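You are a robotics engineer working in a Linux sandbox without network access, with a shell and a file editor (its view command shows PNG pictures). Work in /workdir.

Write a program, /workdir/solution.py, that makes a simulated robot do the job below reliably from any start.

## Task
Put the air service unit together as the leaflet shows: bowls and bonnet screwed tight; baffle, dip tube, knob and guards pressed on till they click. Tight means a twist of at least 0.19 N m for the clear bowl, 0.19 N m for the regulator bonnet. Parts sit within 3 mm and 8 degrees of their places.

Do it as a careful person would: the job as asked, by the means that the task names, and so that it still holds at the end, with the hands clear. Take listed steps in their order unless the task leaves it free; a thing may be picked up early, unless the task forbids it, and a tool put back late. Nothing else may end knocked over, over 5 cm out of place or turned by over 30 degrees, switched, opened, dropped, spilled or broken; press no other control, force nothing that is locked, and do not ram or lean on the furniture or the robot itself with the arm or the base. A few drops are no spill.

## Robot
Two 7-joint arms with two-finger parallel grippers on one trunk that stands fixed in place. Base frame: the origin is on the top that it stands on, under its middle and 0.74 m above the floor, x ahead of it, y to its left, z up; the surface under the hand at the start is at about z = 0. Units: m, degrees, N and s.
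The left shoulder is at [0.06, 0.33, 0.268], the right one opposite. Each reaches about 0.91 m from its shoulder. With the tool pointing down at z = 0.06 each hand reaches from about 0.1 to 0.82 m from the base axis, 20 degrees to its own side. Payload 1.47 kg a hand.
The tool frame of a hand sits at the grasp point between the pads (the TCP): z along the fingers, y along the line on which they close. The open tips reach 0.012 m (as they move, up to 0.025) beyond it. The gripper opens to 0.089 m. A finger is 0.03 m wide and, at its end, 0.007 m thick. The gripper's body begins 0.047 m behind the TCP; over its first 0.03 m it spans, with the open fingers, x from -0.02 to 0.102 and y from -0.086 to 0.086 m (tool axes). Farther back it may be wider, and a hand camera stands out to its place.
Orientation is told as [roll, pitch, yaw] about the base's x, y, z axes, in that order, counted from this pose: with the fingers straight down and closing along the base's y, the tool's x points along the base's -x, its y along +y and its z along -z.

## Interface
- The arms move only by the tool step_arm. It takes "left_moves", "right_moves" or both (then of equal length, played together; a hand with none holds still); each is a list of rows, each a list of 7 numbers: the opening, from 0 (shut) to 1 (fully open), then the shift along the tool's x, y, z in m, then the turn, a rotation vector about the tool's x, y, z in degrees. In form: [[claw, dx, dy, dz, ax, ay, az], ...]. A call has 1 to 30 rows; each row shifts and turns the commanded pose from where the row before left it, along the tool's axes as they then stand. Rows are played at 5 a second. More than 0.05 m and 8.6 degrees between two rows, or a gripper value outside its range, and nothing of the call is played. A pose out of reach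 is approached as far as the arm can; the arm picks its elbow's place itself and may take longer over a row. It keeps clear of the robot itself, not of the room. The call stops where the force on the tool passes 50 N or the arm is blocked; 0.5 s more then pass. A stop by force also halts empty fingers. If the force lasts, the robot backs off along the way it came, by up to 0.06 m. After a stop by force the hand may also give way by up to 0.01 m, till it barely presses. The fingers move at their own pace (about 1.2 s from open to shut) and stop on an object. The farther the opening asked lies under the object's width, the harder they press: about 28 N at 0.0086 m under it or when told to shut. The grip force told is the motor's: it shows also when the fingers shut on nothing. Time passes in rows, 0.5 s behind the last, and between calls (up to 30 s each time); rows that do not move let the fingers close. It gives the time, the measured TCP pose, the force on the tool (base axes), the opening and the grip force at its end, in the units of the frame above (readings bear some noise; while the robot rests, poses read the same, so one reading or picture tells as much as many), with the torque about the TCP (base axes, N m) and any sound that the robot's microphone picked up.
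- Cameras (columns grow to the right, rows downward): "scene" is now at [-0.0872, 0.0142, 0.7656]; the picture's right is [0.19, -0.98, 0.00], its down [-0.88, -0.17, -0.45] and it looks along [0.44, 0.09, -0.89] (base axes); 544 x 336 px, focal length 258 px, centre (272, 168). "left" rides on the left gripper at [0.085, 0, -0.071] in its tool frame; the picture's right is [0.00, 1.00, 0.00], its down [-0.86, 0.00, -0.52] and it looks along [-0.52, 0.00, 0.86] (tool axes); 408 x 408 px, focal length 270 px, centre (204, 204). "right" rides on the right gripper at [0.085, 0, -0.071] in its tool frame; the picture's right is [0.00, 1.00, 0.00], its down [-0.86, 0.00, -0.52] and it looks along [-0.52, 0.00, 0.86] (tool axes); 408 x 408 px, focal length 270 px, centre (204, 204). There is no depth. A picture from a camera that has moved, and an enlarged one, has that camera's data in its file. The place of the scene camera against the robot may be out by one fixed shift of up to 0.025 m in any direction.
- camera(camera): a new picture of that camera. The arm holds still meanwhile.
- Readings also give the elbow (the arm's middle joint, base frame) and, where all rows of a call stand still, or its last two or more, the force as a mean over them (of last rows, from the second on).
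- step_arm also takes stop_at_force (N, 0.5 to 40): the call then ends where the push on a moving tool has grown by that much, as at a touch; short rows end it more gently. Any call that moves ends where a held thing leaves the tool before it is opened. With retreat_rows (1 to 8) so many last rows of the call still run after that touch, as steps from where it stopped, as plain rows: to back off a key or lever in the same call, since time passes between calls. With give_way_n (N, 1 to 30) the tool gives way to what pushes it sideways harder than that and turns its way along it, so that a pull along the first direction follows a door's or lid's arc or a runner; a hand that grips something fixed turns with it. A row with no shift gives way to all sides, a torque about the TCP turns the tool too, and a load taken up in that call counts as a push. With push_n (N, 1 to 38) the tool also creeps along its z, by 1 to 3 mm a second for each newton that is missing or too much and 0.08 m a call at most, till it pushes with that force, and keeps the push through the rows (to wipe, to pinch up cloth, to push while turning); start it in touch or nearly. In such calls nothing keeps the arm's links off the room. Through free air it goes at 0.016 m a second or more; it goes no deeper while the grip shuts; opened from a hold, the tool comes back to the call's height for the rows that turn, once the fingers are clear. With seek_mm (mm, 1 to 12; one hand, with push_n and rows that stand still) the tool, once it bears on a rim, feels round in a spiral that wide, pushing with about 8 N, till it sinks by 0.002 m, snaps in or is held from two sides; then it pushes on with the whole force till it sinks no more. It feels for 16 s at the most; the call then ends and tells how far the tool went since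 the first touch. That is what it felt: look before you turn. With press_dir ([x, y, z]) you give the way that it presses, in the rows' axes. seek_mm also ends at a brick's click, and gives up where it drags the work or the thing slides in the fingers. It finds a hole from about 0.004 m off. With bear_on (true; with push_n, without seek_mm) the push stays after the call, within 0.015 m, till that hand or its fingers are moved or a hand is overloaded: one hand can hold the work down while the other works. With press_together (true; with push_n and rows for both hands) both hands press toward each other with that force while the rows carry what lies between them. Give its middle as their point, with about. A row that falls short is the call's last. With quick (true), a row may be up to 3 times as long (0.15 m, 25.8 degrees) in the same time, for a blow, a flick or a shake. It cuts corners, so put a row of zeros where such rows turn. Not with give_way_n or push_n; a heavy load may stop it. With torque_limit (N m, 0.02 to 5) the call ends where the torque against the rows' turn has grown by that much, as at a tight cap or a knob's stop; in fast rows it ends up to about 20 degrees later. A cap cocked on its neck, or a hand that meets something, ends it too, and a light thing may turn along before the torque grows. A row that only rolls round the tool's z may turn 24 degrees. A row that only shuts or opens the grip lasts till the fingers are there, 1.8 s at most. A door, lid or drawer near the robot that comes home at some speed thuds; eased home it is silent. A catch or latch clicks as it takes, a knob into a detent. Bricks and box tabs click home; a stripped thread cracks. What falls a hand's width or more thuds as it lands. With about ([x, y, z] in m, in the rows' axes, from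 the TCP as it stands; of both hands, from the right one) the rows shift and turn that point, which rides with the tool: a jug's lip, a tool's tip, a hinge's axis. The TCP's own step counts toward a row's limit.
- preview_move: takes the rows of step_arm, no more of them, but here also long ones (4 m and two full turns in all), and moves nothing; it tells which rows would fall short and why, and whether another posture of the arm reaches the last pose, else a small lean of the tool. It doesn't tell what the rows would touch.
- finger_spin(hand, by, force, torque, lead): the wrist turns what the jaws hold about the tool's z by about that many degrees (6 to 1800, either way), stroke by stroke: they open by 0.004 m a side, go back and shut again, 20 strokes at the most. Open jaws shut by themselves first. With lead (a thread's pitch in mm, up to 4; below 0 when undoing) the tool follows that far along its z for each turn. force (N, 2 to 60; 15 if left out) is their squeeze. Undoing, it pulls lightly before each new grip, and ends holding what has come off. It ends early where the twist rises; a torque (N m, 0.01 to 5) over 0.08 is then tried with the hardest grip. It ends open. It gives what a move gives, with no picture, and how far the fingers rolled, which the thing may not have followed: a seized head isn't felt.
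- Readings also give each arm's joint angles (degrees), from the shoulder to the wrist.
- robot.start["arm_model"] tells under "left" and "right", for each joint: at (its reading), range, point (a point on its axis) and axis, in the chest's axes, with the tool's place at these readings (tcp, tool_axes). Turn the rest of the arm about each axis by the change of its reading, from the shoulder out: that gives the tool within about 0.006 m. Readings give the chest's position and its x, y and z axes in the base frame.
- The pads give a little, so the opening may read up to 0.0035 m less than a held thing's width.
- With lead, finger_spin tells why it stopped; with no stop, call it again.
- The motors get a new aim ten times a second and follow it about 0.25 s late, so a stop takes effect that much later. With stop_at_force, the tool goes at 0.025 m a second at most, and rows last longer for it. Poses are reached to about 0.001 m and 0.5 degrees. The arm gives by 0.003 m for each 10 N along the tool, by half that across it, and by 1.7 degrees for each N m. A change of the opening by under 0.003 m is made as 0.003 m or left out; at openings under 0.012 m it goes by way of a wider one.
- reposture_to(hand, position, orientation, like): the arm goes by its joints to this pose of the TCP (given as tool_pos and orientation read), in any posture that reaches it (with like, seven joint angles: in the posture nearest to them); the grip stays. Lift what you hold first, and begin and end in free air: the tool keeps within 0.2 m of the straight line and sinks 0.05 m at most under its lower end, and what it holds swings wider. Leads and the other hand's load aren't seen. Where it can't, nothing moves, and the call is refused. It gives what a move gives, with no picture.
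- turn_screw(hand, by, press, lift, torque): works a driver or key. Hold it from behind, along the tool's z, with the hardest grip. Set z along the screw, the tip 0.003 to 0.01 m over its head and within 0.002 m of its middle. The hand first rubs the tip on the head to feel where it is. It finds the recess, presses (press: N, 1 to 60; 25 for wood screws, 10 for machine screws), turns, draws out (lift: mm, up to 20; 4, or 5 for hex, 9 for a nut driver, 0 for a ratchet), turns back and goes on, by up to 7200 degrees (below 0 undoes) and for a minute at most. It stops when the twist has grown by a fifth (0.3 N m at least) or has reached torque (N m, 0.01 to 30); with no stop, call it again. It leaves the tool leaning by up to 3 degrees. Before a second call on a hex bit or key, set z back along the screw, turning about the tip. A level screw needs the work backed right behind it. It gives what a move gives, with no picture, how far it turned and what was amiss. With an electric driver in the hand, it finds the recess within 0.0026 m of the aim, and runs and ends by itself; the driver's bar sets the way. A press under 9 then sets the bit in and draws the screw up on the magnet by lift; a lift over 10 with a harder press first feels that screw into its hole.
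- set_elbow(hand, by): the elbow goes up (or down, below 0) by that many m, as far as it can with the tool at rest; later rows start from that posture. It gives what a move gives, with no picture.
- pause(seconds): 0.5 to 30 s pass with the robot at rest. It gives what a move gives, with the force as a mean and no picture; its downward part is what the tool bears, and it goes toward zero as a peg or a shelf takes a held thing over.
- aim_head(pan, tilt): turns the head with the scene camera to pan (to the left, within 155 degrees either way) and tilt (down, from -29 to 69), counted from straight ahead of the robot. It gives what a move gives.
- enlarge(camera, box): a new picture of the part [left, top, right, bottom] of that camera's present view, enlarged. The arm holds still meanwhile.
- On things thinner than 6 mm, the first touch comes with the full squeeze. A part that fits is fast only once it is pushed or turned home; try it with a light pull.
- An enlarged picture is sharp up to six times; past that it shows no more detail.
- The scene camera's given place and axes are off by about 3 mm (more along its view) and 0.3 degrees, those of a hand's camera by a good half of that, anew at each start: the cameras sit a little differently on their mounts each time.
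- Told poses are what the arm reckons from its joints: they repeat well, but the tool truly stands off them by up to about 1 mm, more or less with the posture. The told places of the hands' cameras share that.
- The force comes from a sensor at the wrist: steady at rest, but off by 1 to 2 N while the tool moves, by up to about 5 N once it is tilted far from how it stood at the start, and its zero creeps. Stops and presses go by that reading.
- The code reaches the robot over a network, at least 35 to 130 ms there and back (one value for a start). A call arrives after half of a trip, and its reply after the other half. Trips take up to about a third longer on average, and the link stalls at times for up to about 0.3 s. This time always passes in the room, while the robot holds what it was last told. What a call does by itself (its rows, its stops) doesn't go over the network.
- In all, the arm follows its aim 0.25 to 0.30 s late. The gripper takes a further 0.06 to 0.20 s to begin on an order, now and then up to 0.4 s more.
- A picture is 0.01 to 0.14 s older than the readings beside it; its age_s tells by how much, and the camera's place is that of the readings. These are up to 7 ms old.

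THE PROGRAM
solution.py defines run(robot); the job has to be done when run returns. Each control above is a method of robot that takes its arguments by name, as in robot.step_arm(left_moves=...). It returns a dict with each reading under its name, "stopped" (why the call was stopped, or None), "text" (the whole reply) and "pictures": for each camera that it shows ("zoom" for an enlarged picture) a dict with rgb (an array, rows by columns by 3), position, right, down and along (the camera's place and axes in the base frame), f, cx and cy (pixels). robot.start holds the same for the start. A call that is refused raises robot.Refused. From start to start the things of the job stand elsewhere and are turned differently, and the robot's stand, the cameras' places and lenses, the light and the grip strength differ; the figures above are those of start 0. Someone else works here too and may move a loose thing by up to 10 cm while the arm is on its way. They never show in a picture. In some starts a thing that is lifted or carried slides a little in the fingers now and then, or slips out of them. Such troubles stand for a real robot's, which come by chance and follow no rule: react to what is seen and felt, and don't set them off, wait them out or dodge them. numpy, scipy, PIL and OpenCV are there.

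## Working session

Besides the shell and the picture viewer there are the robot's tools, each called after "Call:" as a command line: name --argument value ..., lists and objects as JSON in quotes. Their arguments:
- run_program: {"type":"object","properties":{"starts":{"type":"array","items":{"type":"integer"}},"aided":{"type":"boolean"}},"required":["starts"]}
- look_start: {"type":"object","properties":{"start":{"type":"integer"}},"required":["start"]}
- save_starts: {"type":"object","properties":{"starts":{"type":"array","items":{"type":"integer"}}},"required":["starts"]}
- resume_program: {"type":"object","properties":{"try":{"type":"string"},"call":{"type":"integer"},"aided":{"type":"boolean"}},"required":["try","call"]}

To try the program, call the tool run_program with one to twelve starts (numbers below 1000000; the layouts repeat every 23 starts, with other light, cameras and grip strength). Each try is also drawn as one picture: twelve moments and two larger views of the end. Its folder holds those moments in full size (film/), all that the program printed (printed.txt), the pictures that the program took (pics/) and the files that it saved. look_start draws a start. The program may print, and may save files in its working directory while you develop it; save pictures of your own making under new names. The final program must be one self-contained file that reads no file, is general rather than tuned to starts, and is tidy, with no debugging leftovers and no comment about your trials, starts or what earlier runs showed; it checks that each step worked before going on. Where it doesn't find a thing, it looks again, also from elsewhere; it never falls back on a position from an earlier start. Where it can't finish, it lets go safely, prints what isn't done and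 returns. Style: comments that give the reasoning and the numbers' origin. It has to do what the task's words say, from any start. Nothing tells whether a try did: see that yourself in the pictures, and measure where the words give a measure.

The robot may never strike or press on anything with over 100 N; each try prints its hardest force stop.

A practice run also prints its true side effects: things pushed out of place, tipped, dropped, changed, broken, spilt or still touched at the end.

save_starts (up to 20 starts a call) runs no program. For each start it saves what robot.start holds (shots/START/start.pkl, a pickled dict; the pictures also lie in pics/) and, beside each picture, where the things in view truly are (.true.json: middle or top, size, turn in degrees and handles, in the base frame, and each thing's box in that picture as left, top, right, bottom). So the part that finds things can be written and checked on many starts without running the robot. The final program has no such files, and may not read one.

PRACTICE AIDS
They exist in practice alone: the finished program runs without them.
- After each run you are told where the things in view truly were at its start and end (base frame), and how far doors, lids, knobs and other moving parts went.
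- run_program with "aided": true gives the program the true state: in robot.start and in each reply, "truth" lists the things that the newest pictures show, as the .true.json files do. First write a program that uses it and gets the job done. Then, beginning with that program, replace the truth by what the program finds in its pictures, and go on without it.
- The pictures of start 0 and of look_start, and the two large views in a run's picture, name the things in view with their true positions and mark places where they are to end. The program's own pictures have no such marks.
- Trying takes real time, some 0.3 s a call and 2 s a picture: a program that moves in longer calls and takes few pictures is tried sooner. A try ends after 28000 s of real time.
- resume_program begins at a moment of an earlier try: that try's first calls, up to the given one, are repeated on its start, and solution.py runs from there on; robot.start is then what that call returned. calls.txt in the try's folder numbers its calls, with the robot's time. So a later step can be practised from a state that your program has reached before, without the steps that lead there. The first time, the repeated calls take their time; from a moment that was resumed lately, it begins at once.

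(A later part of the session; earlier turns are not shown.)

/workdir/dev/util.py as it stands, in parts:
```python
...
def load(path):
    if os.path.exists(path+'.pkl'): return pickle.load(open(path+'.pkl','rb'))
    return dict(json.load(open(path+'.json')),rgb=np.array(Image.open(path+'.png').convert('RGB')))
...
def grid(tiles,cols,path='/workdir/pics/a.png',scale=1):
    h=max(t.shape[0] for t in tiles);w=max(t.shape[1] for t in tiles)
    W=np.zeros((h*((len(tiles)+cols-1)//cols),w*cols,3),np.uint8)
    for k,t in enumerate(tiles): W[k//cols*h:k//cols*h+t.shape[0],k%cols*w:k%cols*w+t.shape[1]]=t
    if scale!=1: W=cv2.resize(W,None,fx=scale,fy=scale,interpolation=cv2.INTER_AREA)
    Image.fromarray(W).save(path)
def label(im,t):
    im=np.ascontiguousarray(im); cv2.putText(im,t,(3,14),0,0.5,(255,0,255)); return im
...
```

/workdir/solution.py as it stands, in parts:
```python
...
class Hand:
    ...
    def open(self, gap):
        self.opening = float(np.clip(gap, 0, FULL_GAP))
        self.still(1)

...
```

Call:
run_program --starts '[0,2,3]' --aided true

```text
start 0: the program crashed; ended at 1081 s after 641 calls; force stops 0; side effects: su bowl1 is still touched; picture: runs/025_start0/film.png
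truly, at the start (base frame, m): swirl ring middle [0.286, 0.38, 0.005], turned 99.0 degrees; poppet spring middle [0.278, 0.201, 0.008], turned -73.0 degrees; regulator diaphragm middle [0.434, -0.113, 0.01], turned 49.0 degrees; main spring middle [0.255, -0.09, 0.018], turned 69.0 degrees; spring button middle [0.274, 0.043, 0.006], turned -44.0 degrees; filter baffle middle [0.364, 0.392, 0.009], turned 163.0 degrees; clear bowl middle [0.235, 0.109, 0.022], turned -171.0 degrees; bowl guard middle [0.394, 0.494, 0.026], turned -119.0 degrees; clear bowl middle [0.101, 0.158, 0.022], turned 54.0 degrees; bowl guard middle [0.237, 0.297, 0.026], turned -9.0 degrees; regulator bonnet middle [0.582, -0.138, 0.021], turned -88.0 degrees; regulator knob middle [0.094, -0.085, 0.011], turned -171.0 degrees; dip tube middle [0.462, 0.136, 0.009], turned 97.0 degrees; leaflet middle [0.61, 0.165, 0.133], turned -90.0 degrees
truly, at the end (base frame, m): swirl ring middle [0.347, 0.228, 0.071], turned 70.0 degrees; filter element middle [0.347, 0.228, 0.093], turned 28.0 degrees; filter baffle middle [0.348, 0.228, 0.119], turned 148.0 degrees; clear bowl middle [0.348, 0.228, 0.111], turned -156.0 degrees; bowl guard middle [0.394, 0.494, 0.026], turned -119.0 degrees; clear bowl middle [0.357, 0.221, 0.206], turned -119.0 degrees; bowl guard middle [0.237, 0.297, 0.026], turned -9.0 degrees; regulator bonnet middle [0.348, 0.14, 0.11], turned -97.0 degrees; regulator knob middle [0.348, 0.14, 0.145], turned 167.0 degrees; dip tube middle [0.348, 0.052, 0.096], turned 98.0 degrees; leaflet middle [0.61, 0.165, 0.133], turned -90.0 degrees
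0] gap 0.0437 row 3 (right hand): FORCE []
#620 lowered bowl [0.32, 0.31, 83.15] [-0.6, -0.2, 1.0] [0.02, -0.07, 0.0]
#621 eased {'give_way_n': 2} [0.02, 1.21, 83.05] [-1.0, -0.2, 6.5] [0.1, 0.6, 119.9]
#622    ~ step_arm 1027.3000 [0.3518, 0.2307, 0.2209] F [-1.1, 1.5, 6.6] gap 0.0437  ['the right tool went since the first touch: [0.0033, 0.0011, -0.0001]']
#622 eased {'seek_mm': 3} [3.22, 2.01, 82.85] [-1.1, 1.5, 6.6] [0.4, 0.2, 119.1]
#623 !! bowl: the bowl does not go down
#626 in hand bowl [0.4975, -0.0981, -0.7662] 0.7774 0.5659 43.7000 TRUE [13.7, 0.7, -5.2] tilt 179/0
#627    ~ step_arm 1032.2000 [0.3485, 0.229, 0.2213] F [-0.3, -0.1, 0.6] gap 0.0437 row 3 (right hand): FORCE []
#628    ~ step_arm 1033.4000 [0.3484, 0.2289, 0.2213] F [-0.4, -0.1, 0.8] gap 0.0437 row 3 (right hand): FORCE []
#628 lowered bowl [-0.18, 0.21, 83.25] [-0.4, -0.1, 0.8] [-0.01, -0.03, -0.01]
#629 eased {'give_way_n': 2} [0.22, 1.11, 82.85] [-1.3, -0.6, 7.3] [0.3, 0.3, 119.8]
#630    ~ step_arm 1052.8000 [0.343, 0.2301, 0.2209] F [-1.6, -3.5, 8.5] gap 0.0437  ['the right tool went since the first touch: [-0.0058, 0.0005, -0.0002]']
#630 eased {'seek_mm': 3} [-5.58, 1.41, 82.85] [-1.6, -3.5, 8.5] [0.1, 0.7, 120.4]
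#631 !! bowl: the bowl does not go down
#634 in hand bowl [0.99, 0.0191, -0.6781] 0.3780 0.5868 43.7000 TRUE [14.3, 0.3, -5.2] tilt 180/0
#635    ~ step_arm 1057.6000 [0.3487, 0.2288, 0.221] F [-0.3, 0.0, 0.7] gap 0.0437 row 3 (right hand): FORCE []
#636    ~ step_arm 1058.8000 [0.3487, 0.2289, 0.2209] F [-0.3, 0.1, 0.8] gap 0.0437 row 3 (right hand): FORCE []
#636 lowered bowl [0.12, 0.21, 82.85] [-0.3, 0.1, 0.8] [0.0, -0.02, -0.02]
#637 eased {'give_way_n': 2} [0.32, 0.51, 82.85] [-0.3, 0.2, 6.1] [0.2, 0.3, 120.1]
#638    ~ step_arm 1078.1000 [0.35, 0.2335, 0.2206] F [-2.1, -2.3, 8.7] gap 0.0432  ['the right tool went since the first touch: [0.0012, 0.0039, -0.0003]']
#638 eased {'seek_mm': 3} [1.42, 4.81, 82.55] [-2.1, -2.3, 8.7] [0.4, 0.6, 118.5]
#639 !! bowl: the bowl does not go down
Traceback (most recent call last):
  File "solution.py", line 1818, in run
    fitter.complete(step)
    ~~~~~~~~~~~~~~~^^^^^^
  File "solution.py", line 1811, in complete
    raise Trouble(f"gave up on the {step.kind.name}")
<run_path>.Trouble: gave up on the bowl

start 2: the program crashed; ended at 1090 s after 595 calls; force stops 0; side effects: su bowl1 is still touched; picture: runs/025_start2/film.png
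truly, at the start (base frame, m): swirl ring middle [0.136, 0.213, 0.005], turned -44.0 degrees; filter element middle [0.282, -0.032, 0.017], turned -115.0 degrees; poppet spring middle [0.344, -0.194, 0.008], turned -20.0 degrees; brass poppet middle [0.435, -0.031, 0.009], turned -40.0 degrees; regulator diaphragm middle [0.109, -0.13, 0.01], turned 117.0 degrees; main spring middle [0.384, -0.326, 0.018], turned -172.0 degrees; spring button middle [0.329, -0.476, 0.006], turned -101.0 degrees; filter baffle middle [0.265, 0.229, 0.009], turned 142.0 degrees; clear bowl middle [0.228, 0.333, 0.022], turned 105.0 degrees; bowl guard middle [0.422, 0.186, 0.026], turned -12.0 degrees; clear bowl middle [0.16, -0.013, 0.022], turned 60.0 degrees; bowl guard middle [0.459, 0.384, 0.026], turned 18.0 degrees; regulator bonnet middle [0.243, -0.322, 0.021], turned 69.0 degrees; regulator knob middle [0.422, -0.183, 0.011], turned -39.0 degrees; dip tube middle [0.456, -0.377, 0.009], turned -113.0 degrees; leaflet middle [0.627, -0.01, 0.133], turned -90.0 degrees
truly, at the end (base frame, m): filter baffle middle [0.348, 0.078, 0.119], turned 112.0 degrees; clear bowl middle [0.348, 0.078, 0.106], turned -85.0 degrees; bowl guard middle [0.422, 0.186, 0.026], turned -12.0 degrees; clear bowl middle [0.355, -0.096, 0.202], turned 110.0 degrees; bowl guard middle [0.459, 0.384, 0.026], turned 18.0 degrees; regulator bonnet middle [0.348, -0.01, 0.11], turned 180.0 degrees; regulator knob middle [0.348, -0.01, 0.145], turned 23.0 degrees; dip tube middle [0.348, -0.098, 0.096], turned -166.0 degrees; leaflet middle [0.627, -0.01, 0.133], turned -90.0 degrees
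, -0.3, -151.0]
#566 !! bowl: the bowl does not go down
#569 in hand bowl [-0.2841, -0.0183, -0.1555] 0.0145 0.2888 43.2000 TRUE [3.1, -1.1, -1.3] tilt 157/0
#572    ~ step_arm 1009.0000 [0.3486, -0.0994, 0.1923] F [-0.1, 1.2, -0.3] gap 0.0432 row 14 (left hand): FORCE []
#572 lowered bowl [0.02, -0.04, 54.74] [-0.1, 1.2, -0.3] [-0.18, 0.0, 0.0]
#573 eased {'give_way_n': 2} [0.12, -1.04, 54.64] [-0.2, 1.8, 8.0] [0.0, 0.3, -149.9]
#574    ~ step_arm 1028.3000 [0.3515, -0.0986, 0.192] F [-2.8, 3.7, 8.3] gap 0.0432  ['the left tool went since the first touch: [0.0029, 0.0016, 0.0]']
#574 eased {'seek_mm': 3} [2.92, 0.76, 54.44] [-2.8, 3.7, 8.3] [-0.5, -0.3, -150.9]
#575 !! bowl: the bowl does not go down
#578 in hand bowl [-0.5917, -0.0118, -0.3111] 0.8307 0.3043 43.2000 TRUE [1.9, -0.6, -1.6] tilt 156/0
#581    ~ step_arm 1038.3000 [0.3488, -0.0992, 0.1921] F [-0.2, 0.9, 0.0] gap 0.0432 row 14 (left hand): FORCE []
#581 lowered bowl [0.22, 0.16, 54.54] [-0.2, 0.9, 0.0] [-0.15, -0.03, -0.01]
#582 eased {'give_way_n': 2} [0.72, -0.54, 54.44] [0.0, 2.0, 8.0] [0.0, 0.0, -149.8]
#583    ~ step_arm 1057.7000 [0.3516, -0.0986, 0.1921] F [-2.7, 2.0, 7.2] gap 0.0432  ['the left tool went since the first touch: [0.0025, 0.0014, 0.0]']
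#583 eased {'seek_mm': 3} [3.02, 0.76, 54.54] [-2.7, 2.0, 7.2] [-0.5, -0.1, -151.0]
#584 !! bowl: the bowl does not go down
#587 in hand bowl [0.3299, -0.0221, -0.2151] 0.2790 0.2702 43.2000 TRUE [2.8, -1.0, -1.9] tilt 156/0
#590    ~ step_arm 1067.7000 [0.3487, -0.0993, 0.1923] F [0.0, 1.1, 0.1] gap 0.0432 row 14 (left hand): FORCE []
#590 lowered bowl [0.12, 0.06, 54.74] [0.0, 1.1, 0.1] [-0.16, 0.02, 0.0]
#591 eased {'give_way_n': 2} [0.42, -0.74, 54.54] [-0.5, 2.2, 8.2] [0.0, 0.1, -149.9]
#592    ~ step_arm 1087.1000 [0.3523, -0.0989, 0.192] F [-3.9, 2.1, 8.1] gap 0.0432  ['the left tool went since the first touch: [0.0031, 0.0013, 0.0]']
#592 eased {'seek_mm': 3} [3.72, 0.46, 54.44] [-3.9, 2.1, 8.1] [-0.2, -0.3, -151.3]
#593 !! bowl: the bowl does not go down
Traceback (most recent call last):
  File "solution.py", line 1818, in run
    fitter.complete(step)
    ~~~~~~~~~~~~~~~^^^^^^
  File "solution.py", line 1811, in complete
    raise Trouble(f"gave up on the {step.kind.name}")
<run_path>.Trouble: gave up on the bowl

start 3: the program ran to its end; ended at 1144 s after 638 calls; force stops 0; side effects: none; picture: runs/025_start3/film.png
truly, at the start (base frame, m): swirl ring middle [0.447, 0.291, 0.005], turned 28.0 degrees; filter element middle [0.193, 0.195, 0.017], turned -109.0 degrees; poppet spring middle [0.449, 0.023, 0.008], turned 134.0 degrees; brass poppet middle [0.49, -0.069, 0.009], turned 137.0 degrees; regulator diaphragm middle [0.237, -0.004, 0.01], turned -149.0 degrees; main spring middle [0.316, -0.208, 0.018], turned -30.0 degrees; spring button middle [0.274, -0.265, 0.006], turned 27.0 degrees; filter baffle middle [0.173, -0.083, 0.009], turned -95.0 degrees; clear bowl middle [0.13, 0.105, 0.022], turned 131.0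 degrees; bowl guard middle [0.269, 0.156, 0.026], turned 161.0 degrees; clear bowl middle [0.513, -0.294, 0.022], turned 119.0 degrees; bowl guard middle [0.353, 0.394, 0.026], turned 162.0 degrees; regulator bonnet middle [0.233, -0.361, 0.021], turned -164.0 degrees; regulator knob middle [0.405, -0.148, 0.011], turned 151.0 degrees; dip tube middle [0.494, -0.208, 0.009], turned -180.0 degrees; leaflet middle [0.617, 0.033, 0.133], turned -89.0 degrees
truly, at the end (base frame, m): filter baffle middle [0.348, 0.128, 0.119], turned -35.0 degrees; clear bowl middle [0.348, -0.048, 0.106], turned -72.0 degrees; bowl guard middle [0.348, -0.048, 0.088], turned 76.0 degrees; clear bowl middle [0.348, 0.128, 0.106], turned -54.0 degrees; bowl guard middle [0.348, 0.128, 0.088], turned -150.0 degrees; regulator bonnet middle [0.348, 0.04, 0.11], turned 133.0 degrees; regulator knob middle [0.348, 0.04, 0.145], turned 151.0 degrees; dip tube middle [0.348, -0.048, 0.096], turned 112.0 degrees
.0] 0.0948 0.9768 [278.66, 186.11, 25.6]
#594 gripped guard 51.2000 51.2000 22.9 [-0.1188, -0.984, -0.1269] [-0.5, -0.5, -0.5]
#595 in hand guard [-0.3077, 0.2748, 0.067] 0.0238 0.9292 51.2000 TRUE [-0.5, -0.2, -0.2] tilt 90/90
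#597 in hand guard [-0.3751, 0.2854, 0.0957] 0.0391 0.9351 51.2000 TRUE [-1.2, -0.7, -0.4] tilt 90/90
#600 in hand guard [-0.4382, 0.1861, 0.0378] 0.1796 1.0000 51.2000 TRUE [0.0, 0.0, -0.3] tilt 180/0
#603    ~ step_arm 1086.4000 [0.3573, 0.3098, 0.0566] F [1.2, 2.1, 1.4] gap 0.0512 row 12 (left hand): FORCE []
#603 put down guard [0.1742, -0.2418, 0.5765] [1.2, 2.1, 1.4]
#605 plan guard left 0.1504 0 None [0.0, 0.0, 63.14] 51.2000 [5.94, -28.67, 0.0, 156.74, 0.0, 51.92, -114.08]
#609 measure guard [-0.0314, 0.1661, 0.0] 0.0000 0.9605 [357.27, 299.37, 0.0]
#611 measure guard [0.0195, 0.1201, 0.0] 0.0000 0.9862 [357.29, 299.49, 0.0]
#613 gripped guard 50.8000 51.2000 26.8 [0.2118, -0.4864, -0.2351] [0.4, 0.0, 0.3]
#614 in hand guard [0.1408, 0.2963, 0.1315] 0.0141 0.9462 50.8000 TRUE [0.1, -0.3, 0.0] tilt 180/0
#616 in hand guard [-0.0396, 0.2576, 0.3147] 0.2863 0.9746 50.8000 TRUE [-0.9, -0.2, -0.3] tilt 180/0
#619 in hand guard [0.0305, 0.3714, 0.3288] 0.3252 0.9641 50.8000 TRUE [-0.9, -0.1, 0.3] tilt 180/0
#622    ~ step_arm 1120.6000 [0.3474, -0.049, 0.1203] F [0.3, 0.3, 0.6] gap 0.0508 row 29 (left hand): FORCE []
#622 lowered guard [0.2073, 0.1058, 0.0409] [0.3, 0.3, 0.6] [0.03, 0.11, 0.01]
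#627    ~ step_arm 1126.9000 [0.3475, -0.0496, 0.1445] F [-0.1, 0.5, 0.8] gap 0.0461 row 7 (left hand): FORCE []
#627 touch [0.0057, -0.7959, 0.75] False
#628 press 14 [0.81, -1.2, -0.75] [-0.8, 0.8, 13.8] [1.5, 0.0, 45.0]
#629    ~ step_arm 1131.3000 [0.348, -0.05, 0.1425] F [-0.2, 0.7, 8.9] gap 0.0479 row 4 (left hand): the held thing left the tool; the commanded pose is now the measured one []
#629 press 18 [0.51, -1.2, -1.25] [-0.2, 0.7, 8.9] [2.1, 0.0, 45.0]
#630 press 22 [0.91, -1.5, -1.05] [-0.7, 1.1, 22.0] [2.3, -0.1, 45.1]
#631 press 26 [1.01, -1.6, -1.35] [-0.7, 1.9, 26.3] [2.6, -0.3, 45.1]
#632    ~ step_arm 1137.9000 [0.3486, -0.0504, 0.1414] F [0.6, -0.5, 29.7] gap 0.0479  ['heard: snap']
#632 press 30 [1.11, -1.6, -2.35] [0.6, -0.5, 29.7] [3.0, -0.3, 45.1]
#633    ~ step_arm 1139.4000 [0.3485, -0.0478, 0.1571] F [-0.4, 0.1, 0.3] gap 0.0461 row 4 (left hand): the held thing left the tool; the commanded pose is now the measured one []
#635 sits guard [-0.4032, 0.6816, 0.6249] 0.8801 TRUE [0.5057, 0.8041] z[56.0, 120.0] tilt 180
```

```bash
cd /workdir
grep -nE "!!|identify|not in place|plan bowl|spun|finger_spin|sits bowl|REFUSED" runs/025_start0/printed.txt | cut -d: -f2- | cut -c1-210 | head -60
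```

```text
#61 identify [0.3933, 0.4938, 0.01] 0.0445 0.9651 guard [0.3771, 0.4672, 0.0256] [0.5401, 0.8416, 0.0] True
#62 identify [0.3666, 0.3933, 0.01] 0.0180 0.9447 baffle [0.3651, 0.392, 0.0] [0.0, 0.0, 1.0] True
#63 identify [0.2889, 0.381, 0.01] 0.0242 0.9462 swirl ring [0.2872, 0.3806, 0.0] [0.0, 0.0, 1.0] True
#64 identify [0.278, 0.2031, 0.01] 0.0146 0.9420 poppet spring [0.2782, 0.2015, 0.0] [0.0, 0.0, 1.0] True
#65 identify [0.2306, 0.2883, 0.01] 0.0541 0.9812 guard [0.2312, 0.2663, 0.0256] [0.2125, 0.9772, 0.0] True
#66 identify [0.2168, 0.1159, 0.01] 0.0322 0.5496 bowl [0.2579, 0.1678, -0.0] [0.0, 0.0, 1.0] True
#67 identify [0.2001, 0.4682, 0.01] 0.0249 0.9655 filter element [0.2058, 0.4689, 0.0] [0.0, 0.0, 1.0] True
#68 identify [0.085, 0.141, 0.01] 0.0695 0.8375 bowl [0.1203, 0.187, 0.022] [-0.551, -0.8345, 0.0] True
#70 identify [0.4363, -0.1143, 0.01] 0.0210 0.9683 diaphragm [0.4367, -0.1121, -0.0] [0.0, 0.0, 1.0] True
#71 identify [0.3428, -0.264, 0.01] 0.0129 0.8601 poppet [0.3425, -0.2643, 0.0] [0.0, 0.0, 1.0] True
#72 identify [0.2762, 0.0421, 0.01] 0.0193 0.9417 spring button [0.2754, 0.0439, 0.0] [0.0, 0.0, 1.0] True
#73 identify [0.235, 0.1186, 0.01] 0.0593 0.9168 bowl [0.2866, 0.1198, 0.022] [-0.9785, -0.2064, 0.0] True
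#74 identify [0.2529, -0.0866, 0.01] 0.0236 0.9269 main spring [0.2578, -0.09, 0.0] [0.0, 0.0, 1.0] True
#75 identify [0.0942, -0.0843, 0.01] 0.0345 0.9356 knob [0.0962, -0.0856, 0.0] [0.0, 0.0, 1.0] True
#78 identify [0.5963, -0.1253, 0.01] 0.0543 0.8728 bonnet [0.6116, -0.1104, 0.0275] [-0.7173, -0.679, -0.1564] True
#85 identify [0.4631, 0.1339, 0.01] 0.0360 0.8032 dip tube [0.4658, 0.1056, 0.0111] [-0.0666, 0.9953, -0.0698] True
#200 REFUSED reposture_to was refused: it found no way there; nothing moved [0.3275, 0.6357, 0.1447] [39.11, 25.98, -61.83] [10.04, -10.27, -40.84, 168.53, 45.29, -33.73, 26.23]
#385    ~ finger_spin 556.5000 [0.3481, 0.1409, 0.1327] F [0.0, 0.1, 0.0] gap 0.0515  ['fingers rolled: 1000.0', 'strokes: 7']
#385 spun 1000.0000 [348.1, 140.9, 132.7] [-0.5, -1.1, 79.9]
#386    ~ finger_spin 580.4000 [0.3476, 0.1404, 0.1323] F [0.0, 0.1, 0.1] gap 0.0520 the twist at the wrist rose to the torque asked for ['fingers rolled: 63.0', 'strokes: 3', 'stopped: the twist at the wrist r
#386 spun 1063.0000 [347.6, 140.4, 132.3] [-0.4, 0.5, 172.6]
#403 !! knob: the knob slipped out of the fingers
#410 identify [0.1472, -0.0585, 0.01] 0.0258 0.9492 knob [0.1472, -0.0589, 0.0] [0.0, 0.0, 1.0] True
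#420 !! knob: the knob is not where it was
#425 identify [0.1564, -0.0056, 0.01] 0.0256 0.9486 knob [0.157, -0.0065, 0.0] [0.0, 0.0, 1.0] True
#451 plan bowl right 1.3099 -30 60 [-38.43, 0.0, 36.39] 44.0000 [76.12, 4.1, 0.0, 135.39, -48.58, 36.91, -76.95]
#473 plan bowl right 0.0848 0 None [0.0, 0.0, 76.14] 44.0000 [66.03, -20.72, 0.0, 148.36, 0.0, 52.36, -98.94]
#495 !! bowl: the bowl does not go down
#504 !! bowl: the bowl does not go down
#514 !! bowl: the bowl does not go down
#520 identify [0.2992, 0.2309, 0.01] 0.0231 0.6306 spring button [0.2975, 0.2307, 0.013] [1.0, -0.0021, 0.0] False
#534 identify [0.4153, 0.2824, 0.01] 0.0451 0.7282 bowl [0.3764, 0.2511, 0.0] [0.0, 0.0, 1.0] True
#534 plan bowl left 1.1434 15 15 [43.14, 0.0, 25.64] 44.0000 [89.28, -42.75, 0.0, 168.62, -9.1, 66.89, 150.33]
#552 plan bowl left 1.3575 -30 60 [-38.43, 0.0, 36.39] 44.0000 [80.23, -5.95, 0.0, 142.16, -20.06, 68.95, -28.34]
#571 plan bowl right 0.0947 0 None [0.0, 0.0, 76.14] 44.0000 [73.18, -7.08, 0.0, 135.56, -0.0, 51.53, 73.21]
#591 !! bowl: the bowl does not go down
#599 !! bowl: the bowl does not go down
#607 !! bowl: the bowl does not go down
#615 !! bowl: the bowl does not go down
#623 !! bowl: the bowl does not go down
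#631 !! bowl: the bowl does not go down
#639 !! bowl: the bowl does not go down
```

```bash
cd /workdir && grep -nE "!!|identify.*bowl|not in place|plan bowl|spun|sits bowl|REFUSED|measure bowl|in hand bowl|put down bowl" runs/025_start2/printed.txt | cut -d: -f2- | cut -c1-190 | head -50
```

```text
#65 identify [0.2243, 0.3312, 0.01] 0.0571 0.9360 bowl [0.2426, 0.2863, 0.022] [-0.2614, 0.9652, 0.0] True
#66 identify [0.1508, -0.0284, 0.01] 0.0707 0.8619 bowl [0.1801, 0.0186, 0.022] [-0.5037, -0.8639, 0.0] True
#121 not in place poppet [0.2873, -0.0186, 0.0073]
#122 !! filter element: things have moved
#339 REFUSED reposture_to was refused: it found no way there; nothing moved [0.332, -0.3394, 0.1455] [-0.0, 69.0, 120.0] [73.63, 46.03, 0.0, 107.03, 18.75, -43.05, -8.98]
#369 spun 1060.0000 [348.1, -10.2, 130.4] [0.1, -0.4, 162.7]
#380 !! knob: the knob is not where it was
#383 identify [0.6204, -0.2187, 0.01] 0.0941 0.6507 bowl [0.658, -0.2097, 0.022] [-1.0, 0.0038, 0.0] False
#411 plan bowl left 2.7844 45 -45 [31.65, 0.0, 41.79] 44.0000 [-52.25, -38.4, 0.0, 174.42, 35.24, 77.74, -145.48]
#416 measure bowl [-2.09, -0.66, 0.0] 0.3168 0.8924 [240.53, 285.6, 22.0]
#418 measure bowl [-0.1454, -0.1655, 0.0] 0.0033 0.9317 [240.38, 285.44, 22.0]
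#421 in hand bowl [-0.2562, 0.0053, 0.6817] 0.4720 0.9919 43.9000 TRUE [0.1, 0.4, 0.0] tilt 90/90
#423 in hand bowl [-0.45, -0.04, 1.08] 0.6034 0.9197 43.9000 TRUE [0.5, 0.4, 0.0] tilt 90/90
#426 in hand bowl [-1.9, -0.04, 2.98] 2.4002 0.6827 43.9000 TRUE [-1.2, 1.2, 0.6] tilt 0/0
#429 put down bowl [0.3226, -0.1756, -0.1338] [0.0, 0.9, -0.1]
#431 plan bowl right 0.1295 0 None [0.0, 0.0, 76.14] 44.0000 [70.97, 30.69, 0.0, 85.32, 0.0, 64.0, 25.99]
#437 measure bowl [-0.26, 1.05, -0.0] 0.0000 0.9550 [259.36, 250.24, -0.0]
#439 measure bowl [0.1015, -0.0116, 0.0] 0.0000 0.9451 [259.46, 250.23, -0.0]
#442 in hand bowl [-0.3304, 0.1918, 0.2727] 0.4385 0.8712 43.9000 TRUE [-0.2, -1.1, -0.5] tilt 0/0
#444 in hand bowl [-0.2133, 0.2563, 0.6063] 0.2793 0.9294 43.9000 TRUE [0.0, -1.3, -0.2] tilt 1/0
#446 in hand bowl [-0.3395, 0.3576, 0.7731] 0.4813 0.8735 43.9000 TRUE [0.1, -0.1, -0.9] tilt 1/0
#452 spun 1050.0000 [348.5, 77.7, 132.3] [0.1, 0.2, 74.4]
#453 spun 1061.0000 [348.0, 77.8, 132.4] [0.3, 0.0, -129.3]
#456 sits bowl [0.2968, -0.5043, -0.1309] 0.9790 TRUE [-0.2078, -0.2301] z[56.0, 155.0] tilt 0
#456 plan bowl right 0.3646 -15 -15 [43.14, 0.0, 2.01] 44.0000 [70.64, -6.8, 0.0, 140.87, 3.21, 60.71, 8.96]
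#460 measure bowl [-2.4, -2.27, 0.0] 0.2001 0.8758 [177.7, 16.29, 22.0]
#462 measure bowl [0.2778, 0.216, 0.0] 0.0078 0.7323 [177.98, 16.51, 22.0]
#465 in hand bowl [-0.3811, 0.3283, -0.4968] 0.1162 0.8678 43.6000 TRUE [14.5, -0.1, -3.8] tilt 90/90
#467 in hand bowl [-0.438, 0.2879, -0.131] 0.3230 0.8441 43.6000 TRUE [14.2, -0.8, -3.5] tilt 90/90
#469 in hand bowl [-0.5499, 0.3464, -0.2466] 0.1980 0.7356 43.6000 TRUE [14.8, 0.1, -3.8] tilt 90/90
#472 put down bowl [0.1481, 0.0729, -0.0902] [-0.2, 0.3, 0.2]
#474 plan bowl left 1.0693 -30 60 [-38.43, 0.0, 36.39] 44.0000 [69.75, 18.03, 0.0, 110.91, 4.91, 80.74, 7.66]
#479 measure bowl [3.53, 0.8, -0.0] 0.1764 0.5863 [157.78, -6.83, 22.0]
#481 measure bowl [-0.3326, -0.0833, 0.0] 0.0872 0.6686 [157.45, -6.91, 22.0]
#484 in hand bowl [1.45, 0.12, 0.16] 0.7931 0.8534 43.2000 TRUE [-14.2, -0.5, 8.1] tilt 90/90
#486 in hand bowl [-1.4, 0.19, 1.79] 0.7758 0.8152 43.2000 TRUE [-14.2, 0.1, 8.7] tilt 90/90
#489 in hand bowl [1.13, 0.1, 0.38] 0.6627 0.7544 43.2000 TRUE [-14.5, -0.7, 7.7] tilt 180/0
#492 put down bowl [0.04, -0.15, 16.11] [0.6, 0.4, 0.2]
#494 plan bowl left 0.1714 0 None [0.0, 0.0, 76.14] 44.0000 [75.57, 5.19, 0.0, 121.49, 0.0, 53.32, 75.56]
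#499 measure bowl [-6.7, -1.11, 0.0] 0.0000 0.5569 [171.99, -131.89, 0.0]
#500 measure bowl [-6.95, -1.16, 0.0] 0.0000 0.5446 [171.75, -131.94, 0.0]
#502 measure bowl [2.04, -0.05, 0.0] 0.0000 0.5610 [173.78, -131.99, 0.0]
#505 in hand bowl [-2.83, -0.0, -1.35] 4.7720 0.6531 43.2000 TRUE [4.0, -1.2, -0.5] tilt 180/0
#507 in hand bowl [-2.86, -0.02, -1.57] 4.7882 0.6906 43.2000 TRUE [4.0, -1.2, 0.5] tilt 180/0
#510 in hand bowl [-0.58, 0.03, -1.48] 2.7624 0.5217 43.2000 TRUE [3.9, -0.7, 0.0] tilt 180/0
#515 !! bowl: the bowl does not go down
#518 in hand bowl [-0.909, 0.0064, -0.2848] 0.7902 0.3925 43.2000 TRUE [3.4, -1.5, -0.7] tilt 167/0
#523 !! bowl: the bowl does not go down
#526 in hand bowl [-0.5331, -0.0048, -0.0376] 0.2736 0.3925 43.2000 TRUE [3.3, -0.5, -0.2] tilt 167/0
#531 !! bowl: the bowl does not go down
```

```bash
cd /workdir && awk -F' ' '{n=substr($1,2)+0} n>=451 && n<=552' runs/025_start0/printed.txt | cut -c1-200 | grep -v "~ step_arm"
```

```text
#451 sits knob [-0.39, -0.86, 1.72] 0.8792 TRUE [-0.3924, -0.8406] z[134.0, 156.0] tilt 0
#451 plan bowl right 1.3099 -30 60 [-38.43, 0.0, 36.39] 44.0000 [76.12, 4.1, 0.0, 135.39, -48.58, 36.91, -76.95]
#456 measure bowl [-2.02, -2.54, 0.0] 2.8918 0.8410 [284.55, 117.26, 22.0]
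#458 measure bowl [0.4227, 0.3959, 0.0] 0.1110 0.8567 [284.97, 117.66, 22.0]
#460 gripped bowl 43.9000 44.0000 22.5 [0.3571, -0.9856, 0.1005] [1.0, 1.7, 1.3]
#461 in hand bowl [0.4659, 0.2505, -0.8063] 0.3632 0.8934 43.9000 TRUE [1.1, -0.6, -0.8] tilt 90/90
#463 in hand bowl [-0.24, 0.15, -2.25] 2.6975 0.8735 43.9000 TRUE [1.4, -0.9, -0.2] tilt 93/90
#467 in hand bowl [-1.43, 0.12, -1.31] 2.2376 0.5234 43.7000 TRUE [1.8, 0.3, 0.5] tilt 3/0
#471 put down bowl [-0.3597, 0.2315, -0.4103] [-0.2, -2.8, 0.4]
#473 plan bowl right 0.0848 0 None [0.0, 0.0, 76.14] 44.0000 [66.03, -20.72, 0.0, 148.36, 0.0, 52.36, -98.94]
#478 measure bowl [0.7845, 0.1912, 0.0] 0.0000 0.9125 [199.09, -19.19, 0.0]
#480 measure bowl [0.4293, 0.1117, 0.0] 0.0000 0.8473 [199.52, -19.08, 0.0]
#482 gripped bowl 43.2000 44.0000 21.8 [0.3791, -0.524, 0.0584] [-0.5, 0.0, 0.6]
#483 in hand bowl [0.1624, 0.1332, 0.0573] 0.6670 0.8667 43.2000 TRUE [-0.8, -0.4, -0.5] tilt 0/0
#485 in hand bowl [0.5041, -0.4125, 0.958] 2.7134 0.3265 43.2000 TRUE [-0.5, -1.8, 19.6] tilt 2/0
#489 in hand bowl [0.05, -0.52, 1.25] 1.4656 0.3022 43.2000 TRUE [-1.1, -1.4, 19.5] tilt 2/0
#492 lowered bowl [0.14, -0.23, 24.25] [-0.4, 0.1, 0.7] [0.03, -0.08, -0.01]
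#493 eased {'give_way_n': 2} [-0.46, 0.07, 19.15] [-2.1, -2.2, 7.2] [0.3, 0.0, -75.0]
#494 eased {'seek_mm': 3} [-0.46, -0.23, 19.05] [0.7, 0.5, 0.5] [0.5, 0.8, -74.4]
#495 !! bowl: the bowl does not go down
#498 in hand bowl [1.07, -0.01, 1.17] 1.9993 0.4333 43.2000 TRUE [-1.0, -0.9, 18.4] tilt 0/0
#501 lowered bowl [-0.46, -0.33, 19.25] [-0.3, 0.1, 0.0] [-0.02, 0.01, -0.01]
#502 eased {'give_way_n': 2} [-0.36, -0.23, 19.25] [-1.1, -1.6, 7.4] [0.1, -0.1, -74.8]
#503 eased {'seek_mm': 3} [-0.36, -0.33, 19.05] [-0.4, 0.2, 0.3] [-0.1, 0.1, -75.4]
#504 !! bowl: the bowl does not go down
#507 in hand bowl [1.82, 0.26, 1.02] 3.0875 0.4367 43.2000 TRUE [-1.1, -0.3, 19.4] tilt 1/0
#511 lowered bowl [-0.26, -0.23, 18.95] [0.0, 0.1, 0.2] [-0.05, 0.04, -0.01]
#512 eased {'give_way_n': 2} [-0.26, -0.23, 18.95] [-0.4, -1.5, 7.5] [-0.2, 0.0, -74.9]
#513 eased {'seek_mm': 3} [-0.66, -0.53, 17.95] [2.6, 9.2, 1.3] [1.2, 0.0, -79.0]
#514 !! bowl: the bowl does not go down
#520 identify [0.2992, 0.2309, 0.01] 0.0231 0.6306 spring button [0.2975, 0.2307, 0.013] [1.0, -0.0021, 0.0] False
#534 identify [0.4153, 0.2824, 0.01] 0.0451 0.7282 bowl [0.3764, 0.2511, 0.0] [0.0, 0.0, 1.0] True
#534 plan bowl left 1.1434 15 15 [43.14, 0.0, 25.64] 44.0000 [89.28, -42.75, 0.0, 168.62, -9.1, 66.89, 150.33]
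#538 measure bowl [1.95, 0.62, 0.0] 3.0001 0.8155 [122.21, 187.6, 22.0]
#540 measure bowl [-0.7557, -0.983, 0.0] 0.1258 0.7869 [121.45, 186.62, 22.0]
#542 gripped bowl 43.9000 44.0000 23.2 [-0.5497, -0.187, -0.4953] [-0.5, 0.1, 0.6]
#543 in hand bowl [0.42, -0.06, -1.45] 0.3687 0.8356 43.9000 TRUE [13.3, 0.0, 3.6] tilt 90/90
#545 in hand bowl [-0.2933, -0.1086, 0.8758] 1.8091 0.7483 43.9000 TRUE [13.4, -0.3, 3.7] tilt 90/90
#547 in hand bowl [-0.57, -0.09, 1.99] 2.4567 0.7831 43.7000 TRUE [12.6, -0.3, 2.6] tilt 92/90
#550 put down bowl [-0.124, -0.2904, 0.1497] [-0.6, -0.2, 0.9]
#552 plan bowl left 1.3575 -30 60 [-38.43, 0.0, 36.39] 44.0000 [80.23, -5.95, 0.0, 142.16, -20.06, 68.95, -28.34]
```

```bash
cd /workdir && for s in 0 2 3; do echo "== $s"; grep -E "lowered|eased|touch|press |sits|spun|heard" runs/025_start$s/printed.txt | grep -v "~ step_arm" | awk -F' ' '{n=substr($1,2)+0} n<=(("'$s'"=="3")?700:450)' | sed -E 's/\[([-0-9.]+), ([-0-9.]+), ([-0-9.]+)\] \[[^]]*\] \[[^]]*\]/[\1 \2 \3]/' | sed -E 's/([0-9]\.[0-9])[0-9]+/\1/g' | cut -c1-110 | paste -sd'|' | sed 's/|#[0-9]* lowered/\n lowered/g; s/|#[0-9]* /|/g'; done
```

```text
== 0
#119 lowered swirl ring [0.6 -0.2 -0.0]|sits swirl ring [1.1, -0.2, 1.4] 0.9 TRUE [-0.3, -0.7] z[66.0, 76.0] tilt 0
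 lowered filter element [0.1 -0.6 40.3]|eased {'give_way_n': 2} [-0.2 -0.4 8.1]|eased {'seek_mm': 3} [-0.7 -2.2 -3.1]|sits filter element [-0.3, 0.0, -0.4] 1.0 TRUE [-0.3, 0.2] z[76.0, 110.0] tilt 0
 lowered baffle [-0.2 -0.1 5.0]|eased {'give_way_n': 2} [0.1 -0.5 -0.8]|touch [-0.9, 0.5, 0.9] False|press 14 [-0.7 0.5 -0.5]|sits baffle [0.0, -0.9, 1.2] 0.8 TRUE [-0.3, -0.7] z[110.0, 127.0] tilt 0
 lowered dip tube [0.3 -0.2 9.5]|eased {'give_way_n': 2} [0.9 -0.4 -0.5]|touch [-0.7, 0.2, 0.4] False|press 14 [0.2 -0.7 -0.8]|sits dip tube [-0.2, 0.5, -0.4] 0.9 TRUE [-0.3, 0.2] z[66.0, 126.0] tilt 0
 lowered poppet spring [0.2 0.3 -0.7]|sits poppet spring [-0.4, 0.3, -1.4] 0.2 TRUE [-0.3, -0.8] z[56.0, 71.0] tilt 0
 lowered poppet [-0.0 0.3 8.4]|eased {'give_way_n': 2} [-0.0 0.2 0.5]|sits poppet [0.3, -0.1, 1.3] 0.5 TRUE [-0.3, 0.1] z[71.0, 89.0] tilt 0
 lowered diaphragm [-0.1 0.5 4.6]|eased {'give_way_n': 2} [-0.2 -0.8 -0.5]|sits diaphragm [-0.5, -0.2, -1.3] 0.8 TRUE [-0.3, -1.8] z[82.0, 101.0] tilt 0
 lowered main spring [0.6 -0.1 11.8]|eased {'give_way_n': 2} [-0.1 -0.2 -1.0]|sits main spring [-1.5, -1.4, -2.4] 0.6 TRUE [-1.3, -1.8] z[87.0, 123.0] tilt 0
 lowered spring button [-0.2 0.4 0.2]|sits spring button [0.0, -0.9, 1.1] 0.9 TRUE [-0.3, -0.8] z[117.0, 128.0] tilt 0
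 lowered bonnet [0.0 -0.2 -0.0]|spun 1000.0 [348.1, 140.9, 132.7] [-0.5, -1.1, 79.9]|spun 1063.0 [347.6, 140.4, 132.3] [-0.4, 0.5, 172.6]|sits bonnet [-0.0, -0.4, -1.7] 0.9 TRUE [-0.3, -0.8] z[72.0, 148.0] tilt 0
 lowered knob [0.0 0.2 -0.4]|touch [0.4, 0.2, 1.2] False|press 14 [0.3 0.0 0.9]|press 18 [0.4 0.1 0.8]|press 22 [0.1 0.1 -0.0]
== 2
#113 lowered swirl ring [0.1 0.0 0.0]|sits swirl ring [0.7, 0.0, 1.3] 0.9 TRUE [-0.2, -0.2] z[66.0, 76.0] tilt 0
 lowered filter element [0.1 -0.0 0.1]|sits filter element [-0.1, -0.3, -0.1] 1.0 TRUE [-0.2, 0.7] z[76.0, 110.0] tilt 0
 lowered baffle [-0.1 0.0 5.1]|eased {'give_way_n': 2} [-0.3 -0.5 0.9]|touch [-0.5, -0.0, 1.0] False|press 14 [-0.3 0.1 0.7]|press 18 [-0.0 0.1 -0.1]|sits baffle [-0.0, -0.5, 1.0] 0.9 TRUE [-0.2, -0.2] z[110.0, 127.0] tilt 0
 lowered dip tube [0.5 0.0 -0.5]|touch [0.3, 0.1, 0.6] False|press 14 [2.5 1.3 0.4]|press 18 [1.2 0.8 -0.6]|sits dip tube [0.0, 0.3, -0.1] 1.0 TRUE [-0.1, 0.7] z[66.0, 126.0] tilt 0
 lowered poppet spring [0.2 -0.5 -0.2]|sits poppet spring [0.0, 0.4, -0.7] 0.1 TRUE [-0.8, 0.7] z[56.0, 71.0] tilt 0
 lowered poppet [0.0 0.4 -0.1]|sits poppet [-0.0, -0.1, -0.8] 0.6 TRUE [-0.1, 0.2] z[71.0, 89.0] tilt 0
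 lowered diaphragm [0.1 -0.4 4.8]|eased {'give_way_n': 2} [-0.0 0.6 0.5]|sits diaphragm [-0.9, 0.9, -1.2] 0.8 TRUE [-0.8, 1.7] z[82.0, 101.0] tilt 0
 lowered main spring [0.1 0.5 12.1]|eased {'give_way_n': 2} [-0.2 0.2 -0.5]|sits main spring [-0.2, -0.1, -1.0] 0.9 TRUE [0.8, 0.2] z[87.0, 123.0] tilt 0
 lowered spring button [0.5 0.1 -0.1]|sits spring button [0.3, 0.2, 0.7] 1.0 TRUE [-0.1, 0.2] z[117.0, 128.0] tilt 0
 lowered bonnet [0.0 -0.1 0.4]|spun 1060.0 [348.1, -10.2, 130.4] [0.1, -0.4, 162.7]|sits bonnet [0.3, -0.1, -0.7] 0.8 TRUE [-0.1, 0.2] z[72.0, 148.0] tilt 0
 lowered knob [0.1 -0.0 -0.1]|touch [0.1, 0.2, 1.1] False|press 14 [0.1 0.3 0.8]|press 18 [-0.0 0.1 0.6]|press 22 [-0.1 0.1 -0.2]|sits knob [0.1, -0.8, 1.8] 0.9 TRUE [-0.1, 0.2] z[134.0, 156.0] tilt 0
 lowered bowl [0.1 -0.5 0.1]
== 3
#103 lowered swirl ring [0.7 -0.2 -0.0]|sits swirl ring [0.4, 0.1, 1.4] 0.4 TRUE [0.5, -0.1] z[66.0, 76.0] tilt 0
 lowered filter element [0.0 -0.1 0.0]|sits filter element [-0.3, -0.0, 0.0] 1.0 TRUE [0.8, 0.0] z[76.0, 110.0] tilt 0
 lowered baffle [0.5 -0.2 -0.1]|touch [0.0, -0.1, 0.8] False|press 14 [0.1 -0.4 0.5]|press 18 [0.0 -0.7 -0.2]|sits baffle [-0.0, -0.4, 0.5] 0.8 TRUE [0.5, -0.1] z[110.0, 127.0] tilt 0
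 lowered dip tube [0.4 0.3 -0.1]|touch [0.2, -0.1, 0.8] False|press 14 [1.4 1.3 -0.2]|sits dip tube [-0.2, 0.4, -0.7] 0.9 TRUE [0.7, 1.0] z[66.0, 126.0] tilt 0
 lowered poppet spring [0.2 0.4 -0.8]|sits poppet spring [-0.6, -0.7, -1.9] 0.3 TRUE [0.7, 0.5] z[56.0, 71.0] tilt 0
 lowered poppet [0.4 -0.1 8.8]|eased {'give_way_n': 2} [0.1 -0.2 -0.2]|sits poppet [-0.5, 0.2, 1.2] 0.4 TRUE [0.5, 0.3] z[71.0, 89.0] tilt 0
 lowered diaphragm [0.1 -0.4 4.9]|eased {'give_way_n': 2} [-0.7 -0.2 0.2]|sits diaphragm [0.1, -0.1, -1.6] 0.9 TRUE [-0.4, 0.3] z[82.0, 101.0] tilt 0
 lowered main spring [-0.2 0.3 10.6]|eased {'give_way_n': 2} [0.2 -0.2 -2.1]|sits main spring [-1.0, -1.1, -1.9] 0.9 TRUE [0.7, 0.5] z[87.0, 123.0] tilt 0
 lowered spring button [0.7 -0.3 0.2]|sits spring button [0.4, -1.0, 0.7] 0.9 TRUE [0.5, 0.3] z[117.0, 128.0] tilt 0
 lowered bonnet [0.2 0.4 0.5]|spun 960.0 [347.5, 40.2, 132.3] [0.1, 0.4, 74.9]|spun 1064.0 [347.6, 40.0, 131.6] [0.1, 0.1, -163.7]|sits bonnet [-0.1, 0.1, -1.7] 0.9 TRUE [0.7, 0.5] z[72.0, 148.0] tilt 0
 lowered knob [0.3 0.1 -0.1]|touch [0.7, 0.2, 1.1] False|press 14 [0.8 0.5 0.8]|press 18 [0.8 0.5 0.6]|press 22 [0.4 0.0 0.0]|sits knob [1.0, -0.2, 2.2] 0.9 TRUE [0.7, 0.5] z[134.0, 156.0] tilt 0
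 lowered bowl [0.4 -0.2 0.4]|spun 940.0 [347.3, 127.9, 134.8] [-0.2, 0.6, 79.9]|spun 1072.0 [348.4, 128.0, 134.5] [0.5, -0.4, 175.1]|sits bowl [0.2, -0.3, -0.6] 0.9 TRUE [0.8, 0.0] z[56.0, 155.0] tilt 0
 lowered bowl [0.0 1.0 0.4]|spun 1077.0 [347.6, -47.9, 132.4] [0.0, 0.3, -134.1]|sits bowl [-0.2, 0.3, -0.8] 0.9 TRUE [0.7, 1.0] z[56.0, 155.0] tilt 0
 lowered guard [0.6 0.2 0.1]|touch [0.3, -0.6, 0.7] False|press 14 [0.3 -1.1 -0.0]|sits guard [0.3, -0.3, -0.0] 0.9 TRUE [0.5, -0.1] z[56.0, 120.0] tilt 180
 lowered guard [0.2 0.1 0.0]|touch [0.0, -0.7, 0.7] False|press 14 [0.8 -1.2 -0.7]|press 18 [0.5 -1.2 -1.2]|press 22 [0.9 -1.5 -1.0]|press 26 [1.0 -1.6 -1.3]|press 30 [1.1 -1.6 -2.3]|sits guard [-0.4, 0.6, 0.6] 0.8 TRUE [0.5, 0.8] z[56.0, 120.0] tilt 180
```

```bash
cd /workdir
grep -E "identify" runs/025_start2/printed.txt | cut -c1-150 | head -24; cat > dev/vb.py <<'EOF'
exec(open('/workdir/solution.py').read()); exec(open('/workdir/dev/util.py').read())
tiles=[]
for a in sys.argv[1:]:
    d=pickle.load(open('/workdir/runs/'+a+'.pkl','rb')); im=d['told']['rgb'].copy()
    if 'blob' in d:
        for key,col in (('free',(255,255,0)),('blob',(255,0,255))):
            m=np.unpackbits(d[key])[:im.shape[0]*im.shape[1]].reshape(im.shape[:2])
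            cs,_=cv2.findContours(m,cv2.RETR_LIST,cv2.CHAIN_APPROX_NONE); cv2.drawContours(im,cs,-1,col,1)
    tiles.append(label(im,a))
grid(tiles,4,scale=0.8)
EOF
python3 dev/vb.py 025_start0/b066 025_start0/b068 025_start2/b066 025_start0/b073 025_start0/k483 025_start0/k485 025_start0/k463 025_start0/k467
```

```text
#61 identify [0.4629, 0.3889, 0.01] 0.0456 0.9786 guard [0.4682, 0.3541, 0.0256] [-0.2026, 0.9793, 0.0] True
#62 identify [0.425, 0.179, 0.01] 0.0471 0.8258 guard [0.4259, 0.1554, 0.0256] [-0.0148, 0.9999, 0.0] True
#63 identify [0.2704, 0.2317, 0.01] 0.0174 0.9768 baffle [0.267, 0.2308, 0.0] [0.0, 0.0, 1.0] True
#64 identify [0.2812, -0.0177, 0.01] 0.0134 0.8095 poppet [0.2873, -0.0186, 0.0073] [-0.8367, -0.5477, 0.0] True
#65 identify [0.2243, 0.3312, 0.01] 0.0571 0.9360 bowl [0.2426, 0.2863, 0.022] [-0.2614, 0.9652, 0.0] True
#66 identify [0.1508, -0.0284, 0.01] 0.0707 0.8619 bowl [0.1801, 0.0186, 0.022] [-0.5037, -0.8639, 0.0] True
#67 identify [0.1397, 0.2156, 0.01] 0.0258 0.9392 swirl ring [0.1377, 0.2152, 0.0] [0.0, 0.0, 1.0] True
#70 identify [0.4573, -0.3734, 0.01] 0.0366 0.7440 dip tube [0.4704, -0.3505, 0.0111] [-0.4889, -0.8695, -0.0698] True
#71 identify [0.4226, -0.1815, 0.01] 0.0269 0.9512 knob [0.4222, -0.1827, 0.0] [0.0, 0.0, 1.0] True
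#72 identify [0.3823, -0.3236, 0.01] 0.0166 0.9469 main spring [0.3839, -0.3252, 0.0] [0.0, 0.0, 1.0] True
#73 identify [0.3446, -0.1944, 0.01] 0.0116 0.9333 poppet spring [0.3442, -0.1939, 0.0] [0.0, 0.0, 1.0] True
#74 identify [0.3298, -0.4748, 0.01] 0.0172 0.9676 spring button [0.329, -0.4755, 0.0] [0.0, 0.0, 1.0] True
#75 identify [0.2775, -0.0312, 0.01] 0.0339 0.9567 filter element [0.2824, -0.0309, 0.0] [0.0, 0.0, 1.0] True
#76 identify [0.2358, -0.325, 0.01] 0.0465 0.8405 bonnet [0.2302, -0.3568, 0.0275] [0.3167, 0.9355, -0.1564] True
#77 identify [0.1129, -0.1314, 0.01] 0.0248 0.9717 diaphragm [0.109, -0.1286, 0.0] [0.0, 0.0, 1.0] True
#122 identify [-0.0343, -0.2584, 0.01] 0.0256 0 None None None False
#125 identify [0.5432, -0.2186, 0.01] 0.0224 0.6808 spring button [0.5404, -0.2196, 0.013] [0.3044, 0.9525, 0.0] False
#126 identify [0.4348, -0.0305, 0.01] 0.0106 0.9329 poppet [0.4357, -0.0304, 0.0] [0.0, 0.0, 1.0] True
#189 identify [0.4583, -0.3614, 0.01] 0.0109 0.5056 spring button [0.458, -0.3517, 0.013] [0.0065, -1.0, 0.0] False
#383 identify [0.6204, -0.2187, 0.01] 0.0941 0.6507 bowl [0.658, -0.2097, 0.022] [-1.0, 0.0038, 0.0] False
#384 identify [0.4802, -0.2013, 0.01] 0.0248 0.9504 knob [0.48, -0.2008, 0.0] [0.0, 0.0, 1.0] True
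```

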